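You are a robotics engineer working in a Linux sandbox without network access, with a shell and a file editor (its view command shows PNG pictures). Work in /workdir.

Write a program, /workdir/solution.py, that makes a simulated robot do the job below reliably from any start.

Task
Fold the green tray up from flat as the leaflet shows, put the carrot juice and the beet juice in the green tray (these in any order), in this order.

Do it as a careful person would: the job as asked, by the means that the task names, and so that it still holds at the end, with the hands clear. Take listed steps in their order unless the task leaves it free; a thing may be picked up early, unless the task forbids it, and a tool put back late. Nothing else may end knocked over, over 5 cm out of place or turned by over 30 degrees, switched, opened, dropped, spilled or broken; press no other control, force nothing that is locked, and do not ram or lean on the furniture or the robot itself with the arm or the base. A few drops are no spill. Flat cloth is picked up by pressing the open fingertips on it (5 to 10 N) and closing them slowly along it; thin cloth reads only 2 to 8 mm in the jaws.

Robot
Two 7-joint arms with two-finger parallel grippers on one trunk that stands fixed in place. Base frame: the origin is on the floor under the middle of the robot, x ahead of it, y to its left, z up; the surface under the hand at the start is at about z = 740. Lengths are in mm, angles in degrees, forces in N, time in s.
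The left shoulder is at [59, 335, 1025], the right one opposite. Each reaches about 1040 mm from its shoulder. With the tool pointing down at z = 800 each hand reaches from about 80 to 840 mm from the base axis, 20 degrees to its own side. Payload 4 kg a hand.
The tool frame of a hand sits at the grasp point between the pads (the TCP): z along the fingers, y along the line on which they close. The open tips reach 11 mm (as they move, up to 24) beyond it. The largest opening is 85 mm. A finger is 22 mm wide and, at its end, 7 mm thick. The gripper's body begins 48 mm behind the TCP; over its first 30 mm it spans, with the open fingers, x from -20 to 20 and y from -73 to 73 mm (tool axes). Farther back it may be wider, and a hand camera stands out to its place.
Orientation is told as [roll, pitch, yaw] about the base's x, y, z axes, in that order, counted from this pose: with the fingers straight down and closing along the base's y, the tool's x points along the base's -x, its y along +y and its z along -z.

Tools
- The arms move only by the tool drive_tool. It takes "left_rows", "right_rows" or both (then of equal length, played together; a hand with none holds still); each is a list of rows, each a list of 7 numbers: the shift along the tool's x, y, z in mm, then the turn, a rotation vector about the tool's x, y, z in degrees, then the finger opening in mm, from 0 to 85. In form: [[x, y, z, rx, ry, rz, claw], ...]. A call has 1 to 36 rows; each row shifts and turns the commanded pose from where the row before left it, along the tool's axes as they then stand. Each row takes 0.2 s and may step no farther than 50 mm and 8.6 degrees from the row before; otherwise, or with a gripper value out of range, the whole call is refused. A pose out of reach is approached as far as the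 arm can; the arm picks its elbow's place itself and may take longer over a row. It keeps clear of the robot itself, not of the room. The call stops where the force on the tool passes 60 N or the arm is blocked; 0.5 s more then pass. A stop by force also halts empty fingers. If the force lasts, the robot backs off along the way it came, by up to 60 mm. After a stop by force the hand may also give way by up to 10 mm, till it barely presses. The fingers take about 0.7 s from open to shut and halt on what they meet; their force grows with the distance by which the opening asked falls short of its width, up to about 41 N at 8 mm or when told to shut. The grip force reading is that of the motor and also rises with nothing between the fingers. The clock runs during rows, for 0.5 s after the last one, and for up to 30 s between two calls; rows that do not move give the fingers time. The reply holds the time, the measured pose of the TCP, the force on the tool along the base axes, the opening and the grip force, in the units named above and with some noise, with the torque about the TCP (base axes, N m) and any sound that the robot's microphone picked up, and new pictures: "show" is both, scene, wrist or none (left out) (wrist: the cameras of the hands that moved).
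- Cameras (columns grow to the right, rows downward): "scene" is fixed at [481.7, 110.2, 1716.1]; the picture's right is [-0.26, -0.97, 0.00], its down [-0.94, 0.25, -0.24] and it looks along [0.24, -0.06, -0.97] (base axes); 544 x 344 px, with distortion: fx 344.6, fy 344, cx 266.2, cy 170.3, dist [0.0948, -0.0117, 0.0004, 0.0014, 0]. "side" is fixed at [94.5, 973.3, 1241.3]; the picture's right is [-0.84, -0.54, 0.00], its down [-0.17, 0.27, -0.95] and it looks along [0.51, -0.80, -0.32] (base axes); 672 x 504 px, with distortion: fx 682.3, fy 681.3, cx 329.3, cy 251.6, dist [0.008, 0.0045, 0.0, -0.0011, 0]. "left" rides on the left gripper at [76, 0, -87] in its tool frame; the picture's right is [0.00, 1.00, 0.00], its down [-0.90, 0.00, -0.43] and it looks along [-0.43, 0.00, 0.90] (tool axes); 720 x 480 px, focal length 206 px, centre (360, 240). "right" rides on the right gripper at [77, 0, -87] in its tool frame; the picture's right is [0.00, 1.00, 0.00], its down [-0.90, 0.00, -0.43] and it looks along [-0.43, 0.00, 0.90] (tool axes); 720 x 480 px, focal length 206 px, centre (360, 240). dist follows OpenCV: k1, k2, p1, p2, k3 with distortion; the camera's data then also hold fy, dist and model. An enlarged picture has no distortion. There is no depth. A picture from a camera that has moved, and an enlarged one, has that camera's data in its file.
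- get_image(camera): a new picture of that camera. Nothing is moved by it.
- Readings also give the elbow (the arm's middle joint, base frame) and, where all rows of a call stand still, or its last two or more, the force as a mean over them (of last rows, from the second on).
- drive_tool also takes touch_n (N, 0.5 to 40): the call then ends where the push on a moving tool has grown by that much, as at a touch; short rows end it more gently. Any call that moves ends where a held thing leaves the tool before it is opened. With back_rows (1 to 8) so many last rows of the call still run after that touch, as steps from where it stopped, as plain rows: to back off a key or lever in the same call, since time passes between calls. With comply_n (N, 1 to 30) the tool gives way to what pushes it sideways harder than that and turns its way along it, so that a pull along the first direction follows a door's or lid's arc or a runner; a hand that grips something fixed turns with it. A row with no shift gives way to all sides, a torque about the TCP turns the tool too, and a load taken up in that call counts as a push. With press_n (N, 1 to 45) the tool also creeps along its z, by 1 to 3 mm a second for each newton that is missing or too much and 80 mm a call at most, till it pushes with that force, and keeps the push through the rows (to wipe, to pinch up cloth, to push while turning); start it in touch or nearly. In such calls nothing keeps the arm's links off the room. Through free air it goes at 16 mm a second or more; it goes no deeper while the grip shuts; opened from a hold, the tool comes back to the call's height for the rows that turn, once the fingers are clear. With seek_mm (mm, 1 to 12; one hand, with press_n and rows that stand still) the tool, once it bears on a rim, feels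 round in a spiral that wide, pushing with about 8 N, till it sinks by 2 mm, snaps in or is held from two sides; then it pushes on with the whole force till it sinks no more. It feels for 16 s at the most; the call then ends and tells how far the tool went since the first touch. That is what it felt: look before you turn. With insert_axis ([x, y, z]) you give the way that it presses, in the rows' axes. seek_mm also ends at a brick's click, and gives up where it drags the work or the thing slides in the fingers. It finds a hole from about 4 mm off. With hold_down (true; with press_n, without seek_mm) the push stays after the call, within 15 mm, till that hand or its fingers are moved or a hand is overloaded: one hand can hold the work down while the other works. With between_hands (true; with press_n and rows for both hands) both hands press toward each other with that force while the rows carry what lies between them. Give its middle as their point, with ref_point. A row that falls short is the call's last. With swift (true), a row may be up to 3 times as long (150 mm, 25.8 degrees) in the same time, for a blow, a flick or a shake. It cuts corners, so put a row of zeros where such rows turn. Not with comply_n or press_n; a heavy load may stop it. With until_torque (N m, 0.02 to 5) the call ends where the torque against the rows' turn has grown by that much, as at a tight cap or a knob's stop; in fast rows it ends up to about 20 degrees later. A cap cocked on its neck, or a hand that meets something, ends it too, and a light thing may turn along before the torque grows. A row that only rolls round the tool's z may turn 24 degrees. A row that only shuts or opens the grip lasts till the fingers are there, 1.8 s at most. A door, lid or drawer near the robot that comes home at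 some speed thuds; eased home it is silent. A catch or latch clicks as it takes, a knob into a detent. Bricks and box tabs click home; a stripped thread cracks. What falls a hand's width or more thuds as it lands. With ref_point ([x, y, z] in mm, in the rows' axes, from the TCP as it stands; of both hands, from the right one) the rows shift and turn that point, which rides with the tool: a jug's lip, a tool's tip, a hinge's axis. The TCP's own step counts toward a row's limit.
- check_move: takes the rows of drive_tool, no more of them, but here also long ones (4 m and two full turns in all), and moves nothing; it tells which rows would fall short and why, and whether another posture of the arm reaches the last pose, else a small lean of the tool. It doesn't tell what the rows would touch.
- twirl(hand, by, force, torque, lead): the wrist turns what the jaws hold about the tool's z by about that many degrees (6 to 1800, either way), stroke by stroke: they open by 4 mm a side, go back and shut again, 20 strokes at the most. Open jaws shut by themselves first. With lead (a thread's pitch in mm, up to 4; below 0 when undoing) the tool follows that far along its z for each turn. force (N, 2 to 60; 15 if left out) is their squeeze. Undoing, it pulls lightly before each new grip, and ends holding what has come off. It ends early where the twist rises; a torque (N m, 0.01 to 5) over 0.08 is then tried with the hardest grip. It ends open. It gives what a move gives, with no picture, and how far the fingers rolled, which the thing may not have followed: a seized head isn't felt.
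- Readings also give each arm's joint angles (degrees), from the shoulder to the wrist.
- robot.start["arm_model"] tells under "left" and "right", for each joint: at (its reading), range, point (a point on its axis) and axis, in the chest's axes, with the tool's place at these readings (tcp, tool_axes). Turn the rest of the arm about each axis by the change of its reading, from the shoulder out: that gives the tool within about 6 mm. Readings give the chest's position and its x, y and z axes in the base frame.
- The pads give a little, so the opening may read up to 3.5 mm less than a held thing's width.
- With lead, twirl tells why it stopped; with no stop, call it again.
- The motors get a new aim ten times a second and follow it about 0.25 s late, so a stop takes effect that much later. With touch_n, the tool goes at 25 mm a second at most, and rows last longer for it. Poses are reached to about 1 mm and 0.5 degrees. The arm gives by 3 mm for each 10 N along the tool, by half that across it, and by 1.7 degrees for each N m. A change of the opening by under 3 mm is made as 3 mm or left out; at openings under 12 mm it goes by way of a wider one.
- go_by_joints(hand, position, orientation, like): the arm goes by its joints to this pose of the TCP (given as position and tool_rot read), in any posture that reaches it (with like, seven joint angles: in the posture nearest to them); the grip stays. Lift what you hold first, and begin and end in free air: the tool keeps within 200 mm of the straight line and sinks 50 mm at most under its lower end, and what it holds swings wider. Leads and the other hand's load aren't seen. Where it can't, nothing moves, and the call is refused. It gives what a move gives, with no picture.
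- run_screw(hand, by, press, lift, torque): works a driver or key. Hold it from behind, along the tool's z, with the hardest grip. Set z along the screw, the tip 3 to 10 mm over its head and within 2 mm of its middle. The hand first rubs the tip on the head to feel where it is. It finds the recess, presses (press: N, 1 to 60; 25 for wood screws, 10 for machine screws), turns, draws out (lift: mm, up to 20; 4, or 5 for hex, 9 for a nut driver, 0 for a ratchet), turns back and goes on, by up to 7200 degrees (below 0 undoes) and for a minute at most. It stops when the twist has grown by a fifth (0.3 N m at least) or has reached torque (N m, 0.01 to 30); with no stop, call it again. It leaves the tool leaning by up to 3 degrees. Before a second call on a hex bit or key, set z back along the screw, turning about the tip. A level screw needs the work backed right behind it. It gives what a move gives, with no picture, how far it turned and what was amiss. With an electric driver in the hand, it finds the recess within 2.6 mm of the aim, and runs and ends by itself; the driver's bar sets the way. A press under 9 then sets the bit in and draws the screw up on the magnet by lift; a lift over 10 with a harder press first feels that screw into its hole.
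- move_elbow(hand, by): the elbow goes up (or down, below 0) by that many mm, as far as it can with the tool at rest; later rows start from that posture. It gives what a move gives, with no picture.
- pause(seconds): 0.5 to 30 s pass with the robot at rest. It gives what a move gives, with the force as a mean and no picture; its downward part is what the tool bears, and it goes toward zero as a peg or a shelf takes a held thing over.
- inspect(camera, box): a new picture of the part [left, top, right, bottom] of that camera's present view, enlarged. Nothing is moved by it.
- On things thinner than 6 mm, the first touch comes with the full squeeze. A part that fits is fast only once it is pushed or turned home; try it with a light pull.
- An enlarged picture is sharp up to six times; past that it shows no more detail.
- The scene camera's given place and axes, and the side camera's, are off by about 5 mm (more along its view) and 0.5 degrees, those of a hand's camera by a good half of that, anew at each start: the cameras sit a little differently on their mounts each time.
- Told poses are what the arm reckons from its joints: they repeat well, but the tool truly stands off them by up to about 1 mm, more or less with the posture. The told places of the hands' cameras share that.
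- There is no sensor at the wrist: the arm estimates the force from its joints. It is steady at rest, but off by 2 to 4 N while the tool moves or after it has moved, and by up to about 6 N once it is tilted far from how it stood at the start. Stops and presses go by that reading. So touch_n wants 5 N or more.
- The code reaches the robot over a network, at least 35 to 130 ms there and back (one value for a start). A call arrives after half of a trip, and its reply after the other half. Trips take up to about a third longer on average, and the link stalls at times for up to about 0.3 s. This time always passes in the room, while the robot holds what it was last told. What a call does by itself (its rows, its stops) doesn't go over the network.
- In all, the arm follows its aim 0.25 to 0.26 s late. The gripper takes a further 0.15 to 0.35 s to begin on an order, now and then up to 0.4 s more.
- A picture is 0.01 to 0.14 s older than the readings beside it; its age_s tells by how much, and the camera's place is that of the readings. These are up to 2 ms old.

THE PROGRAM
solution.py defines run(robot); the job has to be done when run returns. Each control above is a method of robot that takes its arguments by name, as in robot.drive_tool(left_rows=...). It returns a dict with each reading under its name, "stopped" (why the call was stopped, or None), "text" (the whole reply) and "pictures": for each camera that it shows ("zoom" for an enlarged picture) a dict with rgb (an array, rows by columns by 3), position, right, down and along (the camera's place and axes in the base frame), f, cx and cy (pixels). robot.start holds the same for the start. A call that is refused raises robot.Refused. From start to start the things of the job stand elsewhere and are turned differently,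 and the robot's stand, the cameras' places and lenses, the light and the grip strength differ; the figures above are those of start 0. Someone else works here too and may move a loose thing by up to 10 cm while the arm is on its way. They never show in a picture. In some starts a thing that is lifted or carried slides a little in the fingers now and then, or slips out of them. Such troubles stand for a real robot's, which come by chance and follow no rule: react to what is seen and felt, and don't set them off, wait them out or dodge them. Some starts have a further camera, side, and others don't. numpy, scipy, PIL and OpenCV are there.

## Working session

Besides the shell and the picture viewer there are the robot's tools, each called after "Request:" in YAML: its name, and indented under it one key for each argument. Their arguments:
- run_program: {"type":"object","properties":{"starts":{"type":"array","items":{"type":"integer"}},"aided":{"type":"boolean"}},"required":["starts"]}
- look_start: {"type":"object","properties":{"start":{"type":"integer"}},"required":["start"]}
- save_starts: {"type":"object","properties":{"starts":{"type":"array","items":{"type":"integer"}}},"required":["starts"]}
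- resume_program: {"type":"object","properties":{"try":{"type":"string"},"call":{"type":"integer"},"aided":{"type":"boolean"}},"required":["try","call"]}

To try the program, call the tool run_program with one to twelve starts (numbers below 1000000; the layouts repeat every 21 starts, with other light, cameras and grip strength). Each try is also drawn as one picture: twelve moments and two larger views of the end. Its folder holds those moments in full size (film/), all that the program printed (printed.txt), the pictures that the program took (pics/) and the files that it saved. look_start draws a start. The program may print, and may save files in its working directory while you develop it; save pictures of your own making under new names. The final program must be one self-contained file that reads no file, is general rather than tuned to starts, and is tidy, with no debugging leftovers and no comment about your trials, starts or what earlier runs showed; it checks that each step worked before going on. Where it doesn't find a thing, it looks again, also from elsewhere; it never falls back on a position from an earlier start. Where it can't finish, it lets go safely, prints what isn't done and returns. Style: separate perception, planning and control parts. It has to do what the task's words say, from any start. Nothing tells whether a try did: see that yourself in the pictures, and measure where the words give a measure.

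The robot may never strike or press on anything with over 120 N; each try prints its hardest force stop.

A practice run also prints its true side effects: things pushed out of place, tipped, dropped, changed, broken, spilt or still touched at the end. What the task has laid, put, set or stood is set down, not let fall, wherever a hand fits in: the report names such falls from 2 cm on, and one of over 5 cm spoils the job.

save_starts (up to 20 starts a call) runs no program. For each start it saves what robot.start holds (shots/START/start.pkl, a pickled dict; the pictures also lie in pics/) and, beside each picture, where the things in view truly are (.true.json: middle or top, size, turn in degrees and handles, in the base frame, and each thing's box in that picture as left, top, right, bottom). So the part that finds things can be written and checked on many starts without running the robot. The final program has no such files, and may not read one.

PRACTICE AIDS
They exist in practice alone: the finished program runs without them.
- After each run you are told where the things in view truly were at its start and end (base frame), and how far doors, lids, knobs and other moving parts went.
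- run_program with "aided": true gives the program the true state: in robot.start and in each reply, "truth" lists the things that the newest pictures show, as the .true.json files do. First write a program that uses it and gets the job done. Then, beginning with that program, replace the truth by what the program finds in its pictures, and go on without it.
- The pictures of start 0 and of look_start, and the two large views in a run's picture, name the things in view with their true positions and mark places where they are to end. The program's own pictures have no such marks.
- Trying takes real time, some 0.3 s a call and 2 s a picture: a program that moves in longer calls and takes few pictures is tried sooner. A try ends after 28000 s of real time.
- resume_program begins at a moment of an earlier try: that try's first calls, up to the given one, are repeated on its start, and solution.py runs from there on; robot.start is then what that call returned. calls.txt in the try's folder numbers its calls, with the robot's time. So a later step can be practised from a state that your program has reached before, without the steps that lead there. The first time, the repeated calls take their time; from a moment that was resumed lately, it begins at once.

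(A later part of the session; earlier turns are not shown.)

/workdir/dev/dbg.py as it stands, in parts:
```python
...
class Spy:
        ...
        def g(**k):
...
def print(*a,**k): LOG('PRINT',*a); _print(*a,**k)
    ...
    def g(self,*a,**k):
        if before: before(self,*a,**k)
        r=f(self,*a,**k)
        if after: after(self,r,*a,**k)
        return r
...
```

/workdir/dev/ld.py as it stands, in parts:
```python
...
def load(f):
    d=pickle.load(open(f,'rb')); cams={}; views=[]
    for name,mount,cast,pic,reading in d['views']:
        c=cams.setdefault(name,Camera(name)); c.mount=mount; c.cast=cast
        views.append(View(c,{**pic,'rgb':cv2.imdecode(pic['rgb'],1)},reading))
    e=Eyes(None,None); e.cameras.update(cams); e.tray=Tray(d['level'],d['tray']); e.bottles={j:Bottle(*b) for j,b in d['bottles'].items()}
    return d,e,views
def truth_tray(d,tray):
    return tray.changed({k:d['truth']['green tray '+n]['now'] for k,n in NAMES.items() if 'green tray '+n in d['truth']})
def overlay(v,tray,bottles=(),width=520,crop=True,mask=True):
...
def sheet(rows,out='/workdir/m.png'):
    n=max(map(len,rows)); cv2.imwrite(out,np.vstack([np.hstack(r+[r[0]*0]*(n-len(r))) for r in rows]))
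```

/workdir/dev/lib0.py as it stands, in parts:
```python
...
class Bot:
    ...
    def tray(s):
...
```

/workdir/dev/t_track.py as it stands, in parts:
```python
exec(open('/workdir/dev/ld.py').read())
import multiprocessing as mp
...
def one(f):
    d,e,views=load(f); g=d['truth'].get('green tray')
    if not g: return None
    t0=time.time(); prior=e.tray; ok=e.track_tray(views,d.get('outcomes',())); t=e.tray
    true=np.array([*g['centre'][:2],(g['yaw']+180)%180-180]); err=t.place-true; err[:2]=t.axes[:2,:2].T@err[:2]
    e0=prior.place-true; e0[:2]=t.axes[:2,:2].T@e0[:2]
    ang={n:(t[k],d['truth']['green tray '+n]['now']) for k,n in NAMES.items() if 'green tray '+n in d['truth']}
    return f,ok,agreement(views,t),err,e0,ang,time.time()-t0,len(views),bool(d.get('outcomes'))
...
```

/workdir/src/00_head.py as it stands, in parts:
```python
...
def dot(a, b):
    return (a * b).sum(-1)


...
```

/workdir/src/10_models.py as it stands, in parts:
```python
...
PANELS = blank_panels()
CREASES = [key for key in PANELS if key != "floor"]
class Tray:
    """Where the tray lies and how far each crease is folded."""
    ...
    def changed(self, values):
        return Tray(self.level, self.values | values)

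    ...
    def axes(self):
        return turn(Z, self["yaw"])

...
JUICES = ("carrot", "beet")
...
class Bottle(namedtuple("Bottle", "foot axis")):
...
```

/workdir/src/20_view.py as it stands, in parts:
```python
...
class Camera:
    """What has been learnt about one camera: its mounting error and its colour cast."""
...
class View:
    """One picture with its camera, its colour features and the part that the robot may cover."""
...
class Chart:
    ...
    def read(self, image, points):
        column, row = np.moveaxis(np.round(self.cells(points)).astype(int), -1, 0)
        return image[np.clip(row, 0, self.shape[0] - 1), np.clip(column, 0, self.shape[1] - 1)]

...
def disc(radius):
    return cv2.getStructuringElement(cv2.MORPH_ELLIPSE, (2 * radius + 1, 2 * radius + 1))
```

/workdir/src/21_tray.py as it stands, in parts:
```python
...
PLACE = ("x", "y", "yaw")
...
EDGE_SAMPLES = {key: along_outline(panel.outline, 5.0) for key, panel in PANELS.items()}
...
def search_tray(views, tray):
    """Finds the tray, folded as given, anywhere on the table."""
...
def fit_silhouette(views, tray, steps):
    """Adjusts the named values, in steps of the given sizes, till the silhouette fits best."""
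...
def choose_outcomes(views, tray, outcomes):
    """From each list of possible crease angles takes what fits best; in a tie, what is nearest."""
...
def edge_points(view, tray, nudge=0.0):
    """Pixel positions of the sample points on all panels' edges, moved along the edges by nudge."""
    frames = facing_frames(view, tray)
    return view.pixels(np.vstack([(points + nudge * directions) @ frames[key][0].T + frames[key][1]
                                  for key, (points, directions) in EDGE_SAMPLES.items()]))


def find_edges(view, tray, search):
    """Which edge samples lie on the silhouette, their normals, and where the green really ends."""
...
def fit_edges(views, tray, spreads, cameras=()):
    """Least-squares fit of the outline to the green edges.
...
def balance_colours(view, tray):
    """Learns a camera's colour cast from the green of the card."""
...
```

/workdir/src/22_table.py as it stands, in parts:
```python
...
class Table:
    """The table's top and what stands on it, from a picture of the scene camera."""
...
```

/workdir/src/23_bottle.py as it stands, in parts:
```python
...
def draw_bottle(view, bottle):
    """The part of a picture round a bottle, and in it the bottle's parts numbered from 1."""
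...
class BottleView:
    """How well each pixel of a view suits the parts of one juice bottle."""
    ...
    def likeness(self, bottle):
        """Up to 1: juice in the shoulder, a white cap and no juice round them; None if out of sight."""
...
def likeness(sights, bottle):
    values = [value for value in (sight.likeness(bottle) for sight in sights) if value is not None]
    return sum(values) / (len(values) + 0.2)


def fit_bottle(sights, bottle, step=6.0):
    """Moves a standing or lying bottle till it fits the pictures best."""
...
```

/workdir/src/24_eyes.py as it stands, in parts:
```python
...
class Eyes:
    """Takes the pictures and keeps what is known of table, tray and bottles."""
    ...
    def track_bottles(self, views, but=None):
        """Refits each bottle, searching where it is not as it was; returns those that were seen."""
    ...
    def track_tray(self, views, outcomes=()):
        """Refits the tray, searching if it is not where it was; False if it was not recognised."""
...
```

View /workdir/m.png

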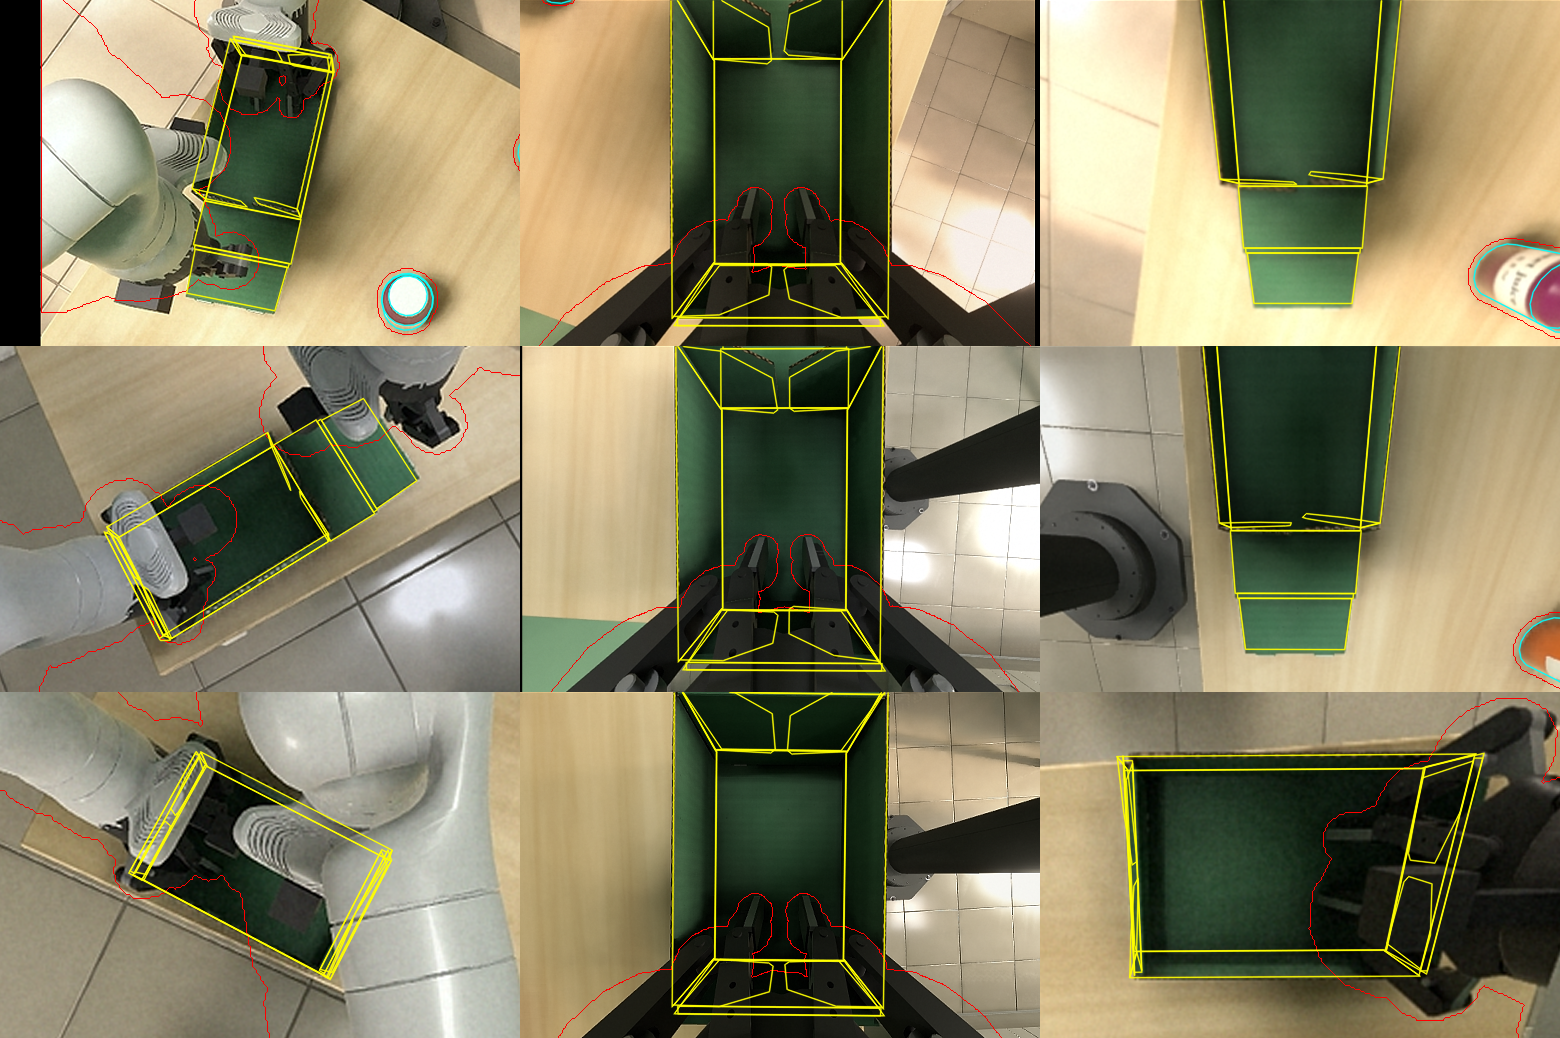

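```bash
cd /workdir && cat > /tmp/e1.py <<'E'
exec(open('/workdir/dev/ld.py').read())
keys=[k for k,(p,_) in EDGE_SAMPLES.items() for _ in p]
for f in sys.argv[1:]:
    d,e,views=load(f); g=d['truth']['green tray']; true=np.array([*g['centre'][:2],(g['yaw']+180)%180-180])
    tt=truth_tray(d,e.tray).changed(dict(zip(PLACE,true)))
    def err(t): x=t.place-true; x[:2]=t.axes[:2,:2].T@x[:2]; return x
    print(f,'prior',err(e.tray))
    t=fit_silhouette(views,choose_outcomes(views,e.tray,d.get('outcomes',())),dict.fromkeys(PLACE,2.0)); print('sil',err(t))
    for v in views: print('  alone',err(fit_silhouette([v],e.tray,dict.fromkeys(PLACE,2.0))))
    ok=e.track_tray(views,d.get('outcomes',())); print('final',err(e.tray),{k:(round(e.tray[k]),round(tt[k])) for k in CREASES})
    rows=[]
    for v in views:
        for t in (e.tray,tt):
            keep,n,found=find_edges(v,t,5); miss=dot(edge_points(v,t)[keep]-found,n)
            du=dot(edge_points(v,t.changed({'x':t['x']+t.axes[0,0],'y':t['y']+t.axes[1,0]}))[keep]-edge_points(v,t)[keep],n)
            ks=[k for k,q in zip(keys,keep) if q]; s=''
            for k in PANELS:
                m=np.array([a==k for a in ks])&(np.abs(du)>.3) if ks else np.zeros(0,bool)
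                if m.any(): s+=f' {k}: n{m.sum()} du{np.abs(du[m]).mean():.1f} {np.median(miss[m]/du[m]):.1f}'
            print('  ',v.camera.name,'est' if t is e.tray else 'true',s)
    sheet([[overlay(v,tt,width=780) for v in views[1:]],[overlay(v,tt,width=780,mask=False) for v in views[1:]]])
E
python3 /tmp/e1.py runs/035_start21/look_359_tray.pkl runs/035_start33/look_317_tray.pkl
```

```text
runs/035_start21/look_359_tray.pkl prior [ 0.5 -0.6  0.2]
sil [ 0.5 -0.6  0.2]
  alone [-0.4  1.   0.2]
  alone [ 1.5 -0.6  0.2]
  alone [-0.5 -0.5  0.2]
final [-3.3 -0.4 -0. ] {('wall', -1): (92, 91), ('ear', -1, -1): (92, 90), ('ear', 1, -1): (92, 88), ('wall', 1): (86, 86), ('ear', -1, 1): (90, 90), ('ear', 1, 1): (98, 90), ('outer', -1): (88, 90), ('top', -1): (88, 86), ('inner', -1): (96, 94), ('outer', 1): (0, 0), ('top', 1): (0, 1), ('inner', 1): (0, 0)}
   scene est  ('wall', -1): n1 du0.5 1.8 ('inner', 1): n10 du0.5 -3.6
   scene true  ('wall', -1): n2 du0.5 0.4 ('inner', 1): n6 du0.6 -0.7
   left est 
   left true 
   right est  ('wall', -1): n8 du0.9 0.1 ('ear', 1, -1): n10 du0.9 1.0 ('wall', 1): n9 du1.0 0.2 ('ear', 1, 1): n11 du1.0 0.9 ('inner', 1): n20 du0.7 -3.8
   right true  ('wall', -1): n9 du0.9 3.4 ('ear', 1, -1): n12 du1.0 4.3 ('wall', 1): n9 du1.0 3.3 ('ear', 1, 1): n12 du1.0 3.9 ('inner', 1): n20 du0.7 -0.2
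runs/035_start33/look_317_tray.pkl prior [-0.   1.4 -0.1]
sil [-0.9  1.  -0.1]
  alone [-0.2  0.8 -0.1]
  alone [-0.9  1.  -0.1]
  alone [-1.3  1.9 -0.1]
final [-3.7  1.1 -0.1] {('wall', -1): (86, 87), ('ear', -1, -1): (89, 90), ('ear', 1, -1): (89, 87), ('wall', 1): (88, 88), ('ear', -1, 1): (91, 90), ('ear', 1, 1): (97, 92), ('outer', -1): (89, 90), ('top', -1): (89, 83), ('inner', -1): (96, 96), ('outer', 1): (0, 0), ('top', 1): (0, 0), ('inner', 1): (0, 0)}
   scene est  ('wall', 1): n2 du0.4 0.4 ('ear', 1, 1): n1 du0.4 2.2 ('inner', 1): n19 du0.8 -4.0
   scene true  ('wall', 1): n3 du0.4 3.3 ('inner', 1): n19 du0.8 -0.5
   left est 
   left true 
   right est  ('wall', -1): n8 du1.0 0.8 ('ear', 1, -1): n9 du1.0 2.3 ('wall', 1): n8 du1.0 0.0 ('ear', 1, 1): n10 du1.0 0.8 ('inner', 1): n20 du0.6 -4.2
   right true  ('wall', -1): n8 du0.9 4.4 ('ear', 1, -1): n8 du1.0 4.8 ('wall', 1): n8 du1.0 4.6 ('ear', 1, 1): n6 du1.0 4.0 ('inner', 1): n20 du0.6 -0.4
```

View /workdir/m.png

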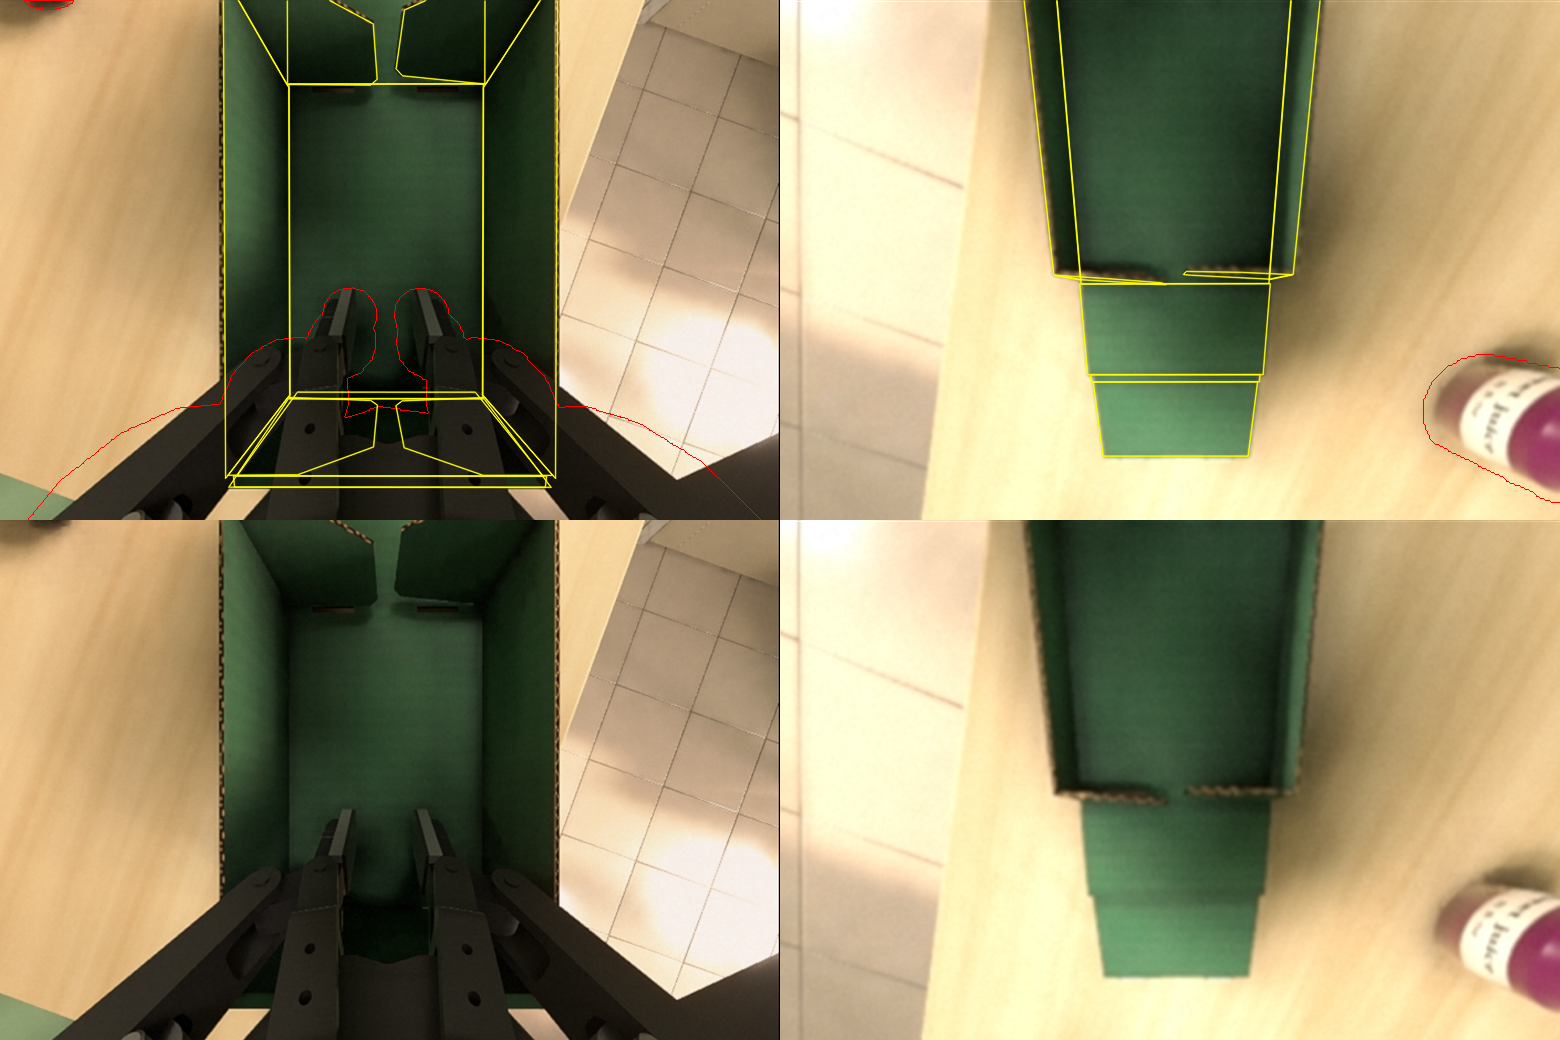

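```bash
cd /workdir && cat > dev/ob.py <<'E'
exec(open('/workdir/dev/ld.py').read())
rows=[]
for f in sys.argv[1:]:
    d,e,views=load(f)
    class T: pass
    e.table=Table.__new__(Table); e.table.level=d['level']; e.table.things,e.table.edges=pickle.load(open(f.rsplit('/',1)[0]+'/table.pkl','rb'))
    for j,b in e.bottles.items(): print(j,b.middle,[ (lambda x:None if x is None else round(float(x),2))(BottleView(v,j).likeness(b)) for v in views])
    print(e.track_bottles(views))
    for j,b in e.bottles.items(): print(j,b.middle,d['truth'].get(j+' juice',{}).get('centre'),[ (lambda x:None if x is None else round(float(x),2))(BottleView(v,j).likeness(b)) for v in views])
    rows.append([overlay(v,e.tray,e.bottles.values(),crop=False,width=780) for v in views[:2]])
sheet(rows)
E
ls runs/035_start37/*bottle* | tail -3; python3 dev/ob.py runs/035_start33/look_431_bottle.pkl $(ls runs/035_start37/*bottle.pkl | tail -1)
```

```text
runs/035_start37/look_389_bottle.pkl
runs/035_start37/look_403_bottle.pkl
runs/035_start37/look_408_bottle.pkl
carrot [ 402.5 -108.5  807.4] [0.94, None]
beet [671.6 -21.1 805.8] [0.17, 0.45]
['carrot']
carrot [ 402.5 -108.5  807.4] [402.0, -109.0, 808.0] [0.94, None]
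beet [671.6 -21.1 805.8] [676.0, -20.0, 806.0] [0.17, 0.45]
carrot [515.8  21.1 807.8] [0.68, 0.59]
beet [538.1 -72.2 807.8] [0.18, 0.69]
['carrot', 'beet']
carrot [516.6  18.1 807.8] [517.0, 19.0, 808.0] [0.7, 0.61]
beet [539.  -74.2 806.2] [538.0, -73.0, 808.0] [0.19, 0.69]
```

View /workdir/m.png

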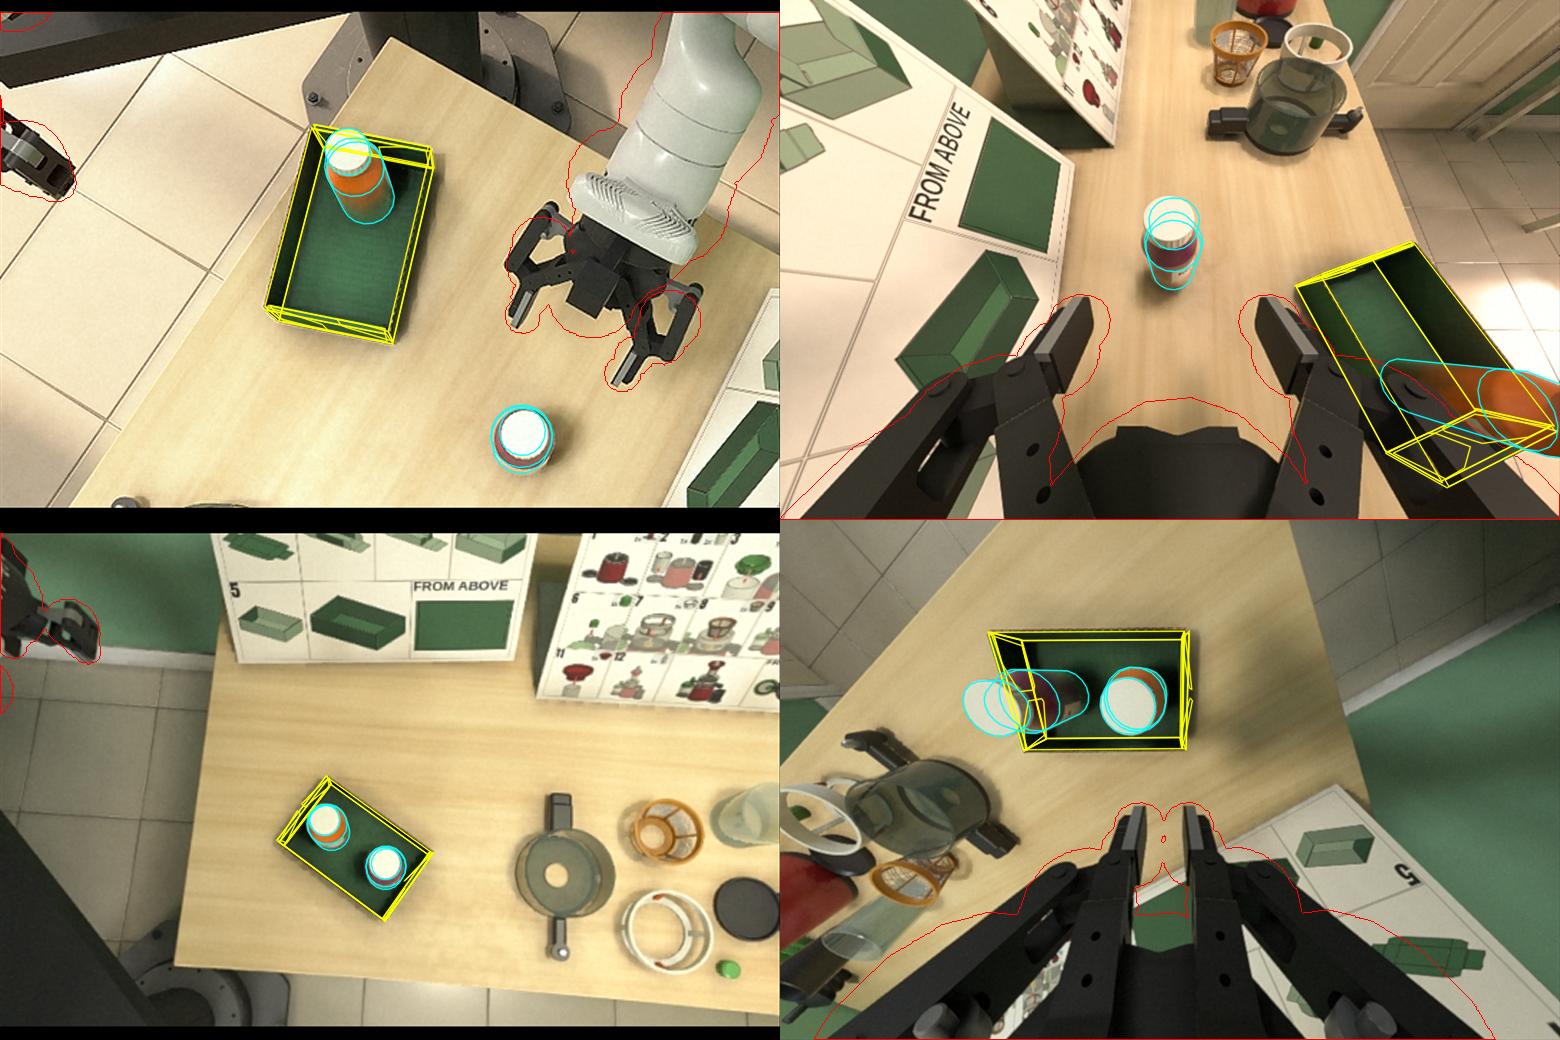

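```bash
cd /workdir && cat > /tmp/e2.py <<'E'
exec(open('/workdir/dev/ld.py').read())
tiles=[]
for f in sorted(glob.glob('runs/03[45]*/look_*bottle.pkl')):
    d,e,views=load(f)
    t=d['truth'].get('beet juice')
    if not t or t['tilt']>5: continue
    b=Bottle(np.array(t['centre'])-66*Z,Z)
    for v in views:
        s=BottleView(v,'beet'); b2=fit_bottle([s],b,2.0); l=s.likeness(b2)
        if l is None or l>0.52: continue
        part,dr=draw_bottle(v,b2); sh=(dr==2)&s.known[part]; cap=(dr==3)&s.known[part]
        red=(v.red-v.green)[part][sh]; yel=(v.green-v.blue)[part][sh]
        print(f[5:-11],v.camera.name,f'{l:.2f} n{sh.sum()} juice{s.juice[part][sh].mean():.2f} cap{0.7+s.suits[2][part][cap].mean():.2f} red',np.percentile(red,[20,50,80]).round(2).tolist(),'yel',np.percentile(yel,[20,50,80]).round(2).tolist(),v.camera.cast.round(2).tolist())
        a=cv2.resize(v.picture['rgb'][part][...,::-1],(150,150),interpolation=cv2.INTER_NEAREST); j=cv2.resize((np.dstack([s.juice[part],(dr==2)*.4,s.juice[part]])*255).astype(np.uint8),(150,150),interpolation=cv2.INTER_NEAREST)
        tiles.append(np.vstack([a,j]))
tiles=tiles[:30]; sheet([tiles[i:i+10] for i in range(0,len(tiles),10)])
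E
python3 /tmp/e2.py
```

```text
035_start21/look_462 left 0.44 n1442 juice0.34 cap1.16 red [0.18, 0.33, 0.48] yel [-0.03, 0.14, 0.26] [0.04, 0.0, -0.08]
035_start25/look_306 left 0.42 n1172 juice0.32 cap1.13 red [0.18, 0.29, 0.53] yel [-0.03, 0.09, 0.21] [0.02, 0.0, -0.04]
035_start25/look_309 left 0.04 n1526 juice0.03 cap1.17 red [0.15, 0.24, 0.32] yel [0.16, 0.24, 0.27] [0.02, 0.0, -0.04]
035_start25/look_331 left 0.45 n2277 juice0.62 cap0.45 red [0.33, 0.44, 0.58] yel [-0.18, -0.06, 0.07] [0.02, 0.0, -0.04]
035_start33/look_394 scene 0.07 n216 juice0.05 cap1.18 red [0.16, 0.23, 0.34] yel [0.1, 0.17, 0.24] [0.0, 0.0, -0.0]
035_start33/look_399 scene 0.07 n216 juice0.05 cap1.18 red [0.16, 0.23, 0.34] yel [0.1, 0.17, 0.24] [0.0, 0.0, -0.0]
035_start33/look_421 scene 0.07 n216 juice0.05 cap1.18 red [0.16, 0.23, 0.34] yel [0.11, 0.17, 0.25] [0.0, 0.0, -0.0]
035_start33/look_426 scene 0.07 n216 juice0.05 cap1.18 red [0.16, 0.23, 0.34] yel [0.11, 0.17, 0.25] [0.0, 0.0, -0.0]
035_start33/look_431 scene 0.18 n636 juice0.14 cap1.19 red [0.17, 0.28, 0.4] yel [0.08, 0.16, 0.22] [0.0, 0.0, -0.0]
035_start33/look_431 left 0.48 n1120 juice0.37 cap1.12 red [0.22, 0.36, 0.54] yel [-0.04, 0.14, 0.23] [-0.07, 0.0, 0.02]
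035_start33/look_436 scene 0.07 n221 juice0.05 cap1.18 red [0.17, 0.23, 0.34] yel [0.12, 0.18, 0.23] [0.0, 0.0, -0.0]
035_start33/look_441 scene 0.07 n221 juice0.05 cap1.18 red [0.17, 0.23, 0.34] yel [0.12, 0.18, 0.23] [0.0, 0.0, -0.0]
035_start33/look_446 scene 0.18 n636 juice0.14 cap1.19 red [0.17, 0.28, 0.4] yel [0.08, 0.16, 0.22] [0.0, 0.0, -0.0]
035_start33/look_449 scene 0.19 n628 juice0.14 cap1.19 red [0.18, 0.28, 0.4] yel [0.08, 0.17, 0.24] [0.0, 0.0, -0.0]
035_start33/look_463 scene 0.44 n240 juice0.34 cap1.15 red [0.16, 0.34, 0.49] yel [0.0, 0.11, 0.21] [0.0, 0.0, -0.0]
035_start37/look_403 scene 0.19 n275 juice0.14 cap1.20 red [0.05, 0.21, 0.35] yel [0.0, 0.08, 0.21] [-0.01, 0.0, 0.04]
035_start37/look_408 scene 0.19 n275 juice0.14 cap1.20 red [0.05, 0.21, 0.35] yel [0.0, 0.08, 0.21] [-0.01, 0.0, 0.04]
035_start40/look_403 scene 0.28 n137 juice0.21 cap1.16 red [0.06, 0.23, 0.4] yel [-0.03, 0.12, 0.21] [0.03, 0.0, -0.03]
035_start40/look_408 scene 0.28 n137 juice0.21 cap1.16 red [0.06, 0.23, 0.4] yel [-0.03, 0.12, 0.21] [0.03, 0.0, -0.03]
```

View /workdir/m.png

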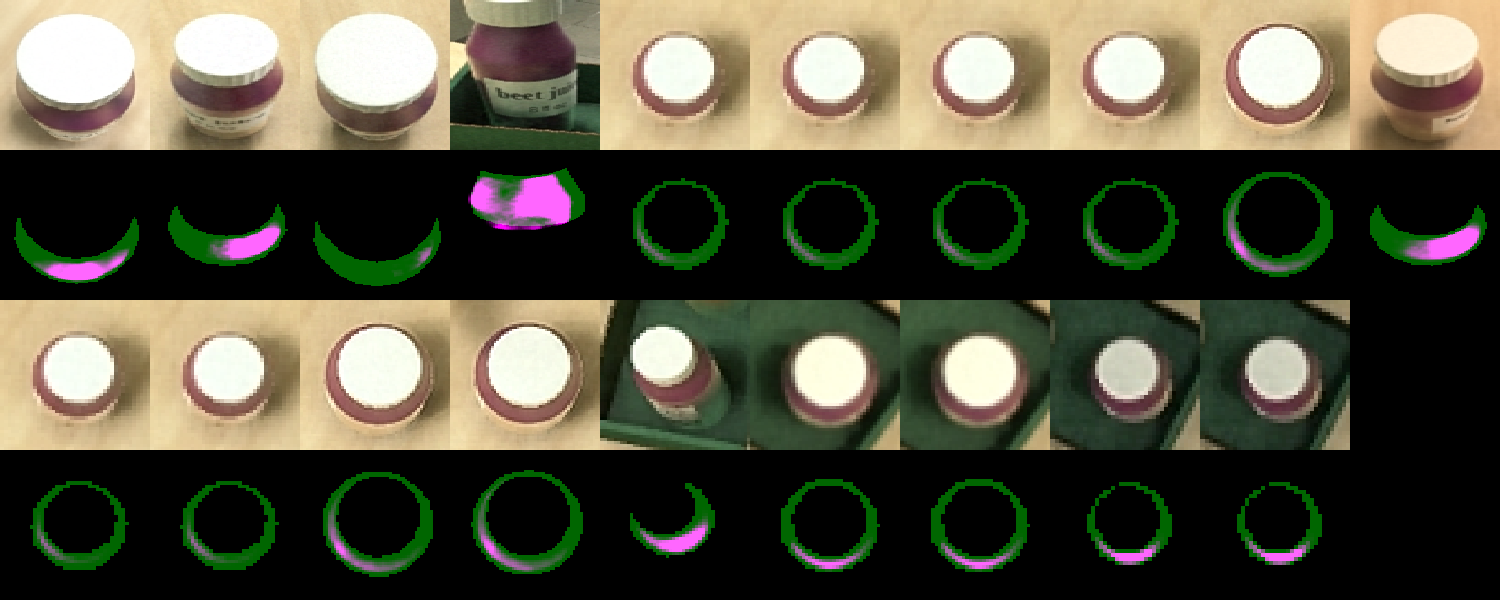

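```bash
cd /workdir && ls dev shots | tr '\n' ' '; cat dev/t_bot*.py 2>/dev/null | head -60; cat dev/t_plan.py
```

```text
dev: build.sh col.py dbg.py e1.py e10.py e11.py e12.py e2.py e3.py e4.py e5.py e6.py e7.py e8.py e9.py f1.py f2.py f3.py kin.py lay.py ld.py lg.sh lib0.py mk.sh mont.py ob.py ov.py rect.py rs.py s1.py s2.py s3.py t_b.py t_plan.py t_scene.py t_track.py  shots: 0 1 10 11 12 13 14 15 16 17 18 19 2 20 3 4 5 6 7 8 9 import pickle,json,glob,time,sys
exec(''.join(open(f).read() for f in sorted(glob.glob('/workdir/src/[0123]*.py'))))
np.set_printoptions(precision=0,suppress=True,linewidth=200)
for n in (map(int,sys.argv[1:]) if sys.argv[1:] else range(21)):
    s=pickle.load(open(f'/workdir/shots/{n}/start.pkl','rb'))
    v=View(Camera('scene'),s['pictures']['scene'],s)
    tr=search_tray([v],Tray(740.,{'x':0,'y':0,'yaw':-90.})); balance_colours(v,tr); tr=fit_edges([v],tr,dict.fromkeys(PLACE,10.))
    tb=Table(v,tr); tb.things&=tb.chart.lay(v,v.covered)==0
    bs=[search_bottle([BottleView(v,j)],tb,True) for j in JUICES]; tb.leave_out(bs); ob=[tb,*bs]
    steps=folding_steps(); out=f'{n} {tr.place}'; t=time.time()
    for i,st in enumerate(steps):
        stance,m=choose_stance(st,site_of(tr,tb,ob))
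        if i==0 or m<ENOUGH+2:
            sl=choose_slide(steps[i:],tr,tb,ob)
            if sl: tr=tr.changed(dict(zip(PLACE,sl[0]))); out+=f' ->{tr.place}{sl[1].hand[0]}'
            stance,m=choose_stance(st,site_of(tr,tb,ob))
        c=stance.axes[:,0]; out+=f' {stance.hand[0]}{"+" if c.sum()>0 else "-"}{m:.0f}'
        tr=tr.changed(st.result)
    print(out,f'{time.time()-t:.0f}s',flush=True)
```

```bash
cd /workdir && cat dev/t_b.py | head -50; python3 - <<'E'
import json
t=json.load(open('/workdir/shots/0/'+[f for f in __import__('os').listdir('/workdir/shots/0') if 'scene' in f and 'true' in f][0])) if any('true' in f for f in __import__('os').listdir('/workdir/shots/0')) else None
print(__import__('os').listdir('/workdir/shots/0'))
E
```

```text
import pickle,json,glob,time,sys
exec(''.join(open(f).read() for f in sorted(glob.glob('/workdir/src/[012]*.py'))))
rows=[]
for n,cam in ((3,'scene'),(6,'scene'),(7,'scene'),(19,'scene'),(20,'scene'),(0,'side'),(4,'left'),(14,'left')):
    s=pickle.load(open(f'/workdir/shots/{n}/start.pkl','rb'))
    T={t['name']:t for t in json.load(open(f'/workdir/shots/{n}/pics/000_scene.true.json'))['things']}
    v=View(Camera(cam),s['pictures'][cam],s); g=T['green tray']
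    tr=Tray(740.,{'x':g['centre'][0],'y':g['centre'][1],'yaw':g['yaw']}); balance_colours(v,tr)
    tr2=fit_silhouette([v],tr,dict.fromkeys(PLACE,4.)); v.camera.mount[:3]=v.told_axes.T@(tr.origin-tr2.origin)
    fit_edges([v],tr,{},[v.camera])
    col=[]
    for j in JUICES:
        b=standing(740,*T[j+' juice']['centre'][:2]); sg=BottleView(v,j)
        c=v.pixels(bottle_middle(b)); h=24 if cam=='scene' else 48; k=96//h
        M=np.array([[k,0,96-c[0]*k],[0,k,96-c[1]*k]])
        im=cv2.warpAffine(s['pictures'][cam]['rgb'][...,::-1].copy(),M,(192,192),flags=cv2.INTER_CUBIC)
        f=cv2.warpAffine(np.dstack([(sg.cap+1)*127,(sg.body+1)*60,sg.juice*255]).astype(np.uint8),M,(192,192))
        for pr in (BOTTLE_BODY,BOTTLE_CAP):
            for x in (im,f): cv2.polylines(x,[cv2.convexHull(((v.pixels(bottle_rings(b,pr))-c)*k+96).round().astype(np.int32))],True,(255,255,0),1)
        col+=[im,f]
    rows.append(np.vstack(col))
cv2.imwrite('/workdir/m.png',np.hstack(rows))
['start.pkl', 'pics']
```

Request:
save_starts:
  starts: [21,22,23,24,25,26,27,28,29,30,31,32,33,34,35,36,37,38,39,40]

```text
shots/21: start.pkl, pics/000_scene.true.json, pics/000_right.true.json, pics/000_left.true.json, pics/000_side.true.json
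shots/22: start.pkl, pics/000_scene.true.json, pics/000_right.true.json, pics/000_left.true.json, pics/000_side.true.json
shots/23: start.pkl, pics/000_scene.true.json, pics/000_right.true.json, pics/000_left.true.json, pics/000_side.true.json
shots/24: start.pkl, pics/000_scene.true.json, pics/000_right.true.json, pics/000_left.true.json, pics/000_side.true.json
shots/25: start.pkl, pics/000_scene.true.json, pics/000_right.true.json, pics/000_left.true.json, pics/000_side.true.json
shots/26: start.pkl, pics/000_scene.true.json, pics/000_right.true.json, pics/000_left.true.json, pics/000_side.true.json
shots/27: start.pkl, pics/000_scene.true.json, pics/000_right.true.json, pics/000_left.true.json, pics/000_side.true.json
shots/28: start.pkl, pics/000_scene.true.json, pics/000_right.true.json, pics/000_left.true.json, pics/000_side.true.json
shots/29: start.pkl, pics/000_scene.true.json, pics/000_right.true.json, pics/000_left.true.json, pics/000_side.true.json
shots/30: start.pkl, pics/000_scene.true.json, pics/000_right.true.json, pics/000_left.true.json, pics/000_side.true.json
shots/31: start.pkl, pics/000_scene.true.json, pics/000_right.true.json, pics/000_left.true.json, pics/000_side.true.json
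shots/32: start.pkl, pics/000_scene.true.json, pics/000_right.true.json, pics/000_left.true.json, pics/000_side.true.json
shots/33: start.pkl, pics/000_scene.true.json, pics/000_right.true.json, pics/000_left.true.json, pics/000_side.true.json
shots/34: start.pkl, pics/000_scene.true.json, pics/000_right.true.json, pics/000_left.true.json, pics/000_side.true.json
shots/35: start.pkl, pics/000_scene.true.json, pics/000_right.true.json, pics/000_left.true.json, pics/000_side.true.json
shots/36: start.pkl, pics/000_scene.true.json, pics/000_right.true.json, pics/000_left.true.json, pics/000_side.true.json
shots/37: start.pkl, pics/000_scene.true.json, pics/000_right.true.json, pics/000_left.true.json, pics/000_side.true.json
shots/38: start.pkl, pics/000_scene.true.json, pics/000_right.true.json, pics/000_left.true.json, pics/000_side.true.json
shots/39: start.pkl, pics/000_scene.true.json, pics/000_right.true.json, pics/000_left.true.json, pics/000_side.true.json
shots/40: start.pkl, pics/000_scene.true.json, pics/000_right.true.json, pics/000_left.true.json, pics/000_side.true.json
```

```bash
cd /workdir && mkdir -p dev/old && cp -r src dev/old/src_035 && cat > dev/t_bot.py <<'E'
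exec(open('/workdir/dev/ld.py').read())
import multiprocessing as mp
def one(n):
    s=pickle.load(open(f'/workdir/shots/{n}/start.pkl','rb'))
    T={t['name']:t for t in json.load(open(f'/workdir/shots/{n}/pics/000_scene.true.json'))['things']}
    v=View(Camera('scene'),s['pictures']['scene'],s)
    tr=search_tray([v],Tray(740.,{'x':0,'y':0,'yaw':-90.})); balance_colours(v,tr); tr=fit_edges([v],tr,dict.fromkeys(PLACE,10.))
    tb=Table(v,tr); out=[]
    for cam in ('scene','left','right'):
        w=v
        if cam!='scene': w=View(Camera(cam),s['pictures'][cam],s); balance_colours(w,tr)
        for j in JUICES:
            if j+' juice' not in T: continue
            sg=BottleView(w,j); c=np.array(T[j+' juice']['centre']); b=Bottle(c-66*Z,Z)
            lt=sg.likeness(fit_bottle([sg],b,3.))
            e=Eyes(None,None); e.table=tb; seen=j in e.track_bottles([w],but=JUICES[j=='carrot']); f=e.bottles.get(j)
            err=np.linalg.norm(f.middle-c) if f else None
            # false positives: paint over the true bottle
            part,dr=draw_bottle(w,b); m=np.zeros(w.shape,np.uint8); m[part]=cv2.dilate(dr,disc(6))>0
            rgb=cv2.inpaint(w.picture['rgb'],m,3,cv2.INPAINT_TELEA); w2=View(w.camera,{**w.picture,'rgb':rgb},s)
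            e=Eyes(None,None); e.table=tb; fp=j in e.track_bottles([w2],but=JUICES[j=='carrot'])
            out.append((n,cam,j,lt,err,f.upright if f else None,(round(float(likeness([BottleView(w2,j)],e.bottles[j])),2),e.bottles[j].middle,e.bottles[j].upright) if fp else None))
    return out
with mp.Pool(2) as p: R=sum(p.map(one,list(map(int,sys.argv[1:])) or range(41)),[])
for cam in('scene','left','right'):
    for j in JUICES:
        rs=[r for r in R if r[1]==cam and r[2]==j and r[3] is not None]
        print(cam,j,len(rs),'like',np.percentile([r[3] for r in rs],[0,10,50]).round(2).tolist(),'err',np.percentile([r[4] for r in rs if r[4] is not None],[50,90,100]))
for r in R:
    if (r[3] is not None and (r[4] is None or r[4]>16 or not r[5])) or r[6] or (r[3] is None and r[4] is not None and r[4]>16): print(*[round(float(x),2) if isinstance(x,(float,np.floating)) else x for x in r])
E
time python3 dev/t_bot.py
```

```text
scene carrot 41 like [0.72, 0.78, 0.93] err [ 7.7 13.5 17.4]
scene beet 41 like [0.13, 0.64, 0.8] err [ 7.8 14.  17.4]
left carrot 21 like [0.72, 0.75, 0.92] err [ 4.8 60.3 66.2]
left beet 7 like [0.68, 0.8, 0.98] err [4.1 9.1 9.2]
right carrot 11 like [0.21, 0.89, 0.98] err [ 3.2 10.6 19.8]
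right beet 14 like [0.5, 0.87, 0.97] err [ 6.  16.5 29.4]
1 left carrot 0.9 58.91 False None
6 scene carrot 0.81 17.35 True None
6 right beet 0.5 29.43 True None
10 left carrot None 80.99 False None
10 right beet None 68.5 False None
11 left carrot 0.92 None None None
14 left carrot 0.96 55.57 False None
16 scene beet 0.88 7.85 True (0.36, array([910.8, -72.1, 766. ]), np.False_)
19 right beet None 567.6 True (0.36, array([ 632.8, -648.2,  806. ]), np.True_)
20 scene beet 0.83 7.27 True (0.4, array([ 895., -242.,  766.]), np.False_)
20 left carrot 0.72 None None None
21 right carrot 0.96 None None None
22 scene beet 0.82 17.37 True None
23 right carrot 0.98 19.78 True None
23 right beet 0.91 18.09 True None
26 right beet None 67.23 False None
27 right carrot 0.21 None None None
30 left beet 0.98 None None None
31 right beet None 97.71 False None
33 scene beet 0.13 None None None
34 left carrot 1.0 63.55 False None
35 left carrot 1.0 66.22 False None
38 left carrot 1.0 None None None
real	0m36.396s
user	1m1.189s
sys	0m2.078s
```

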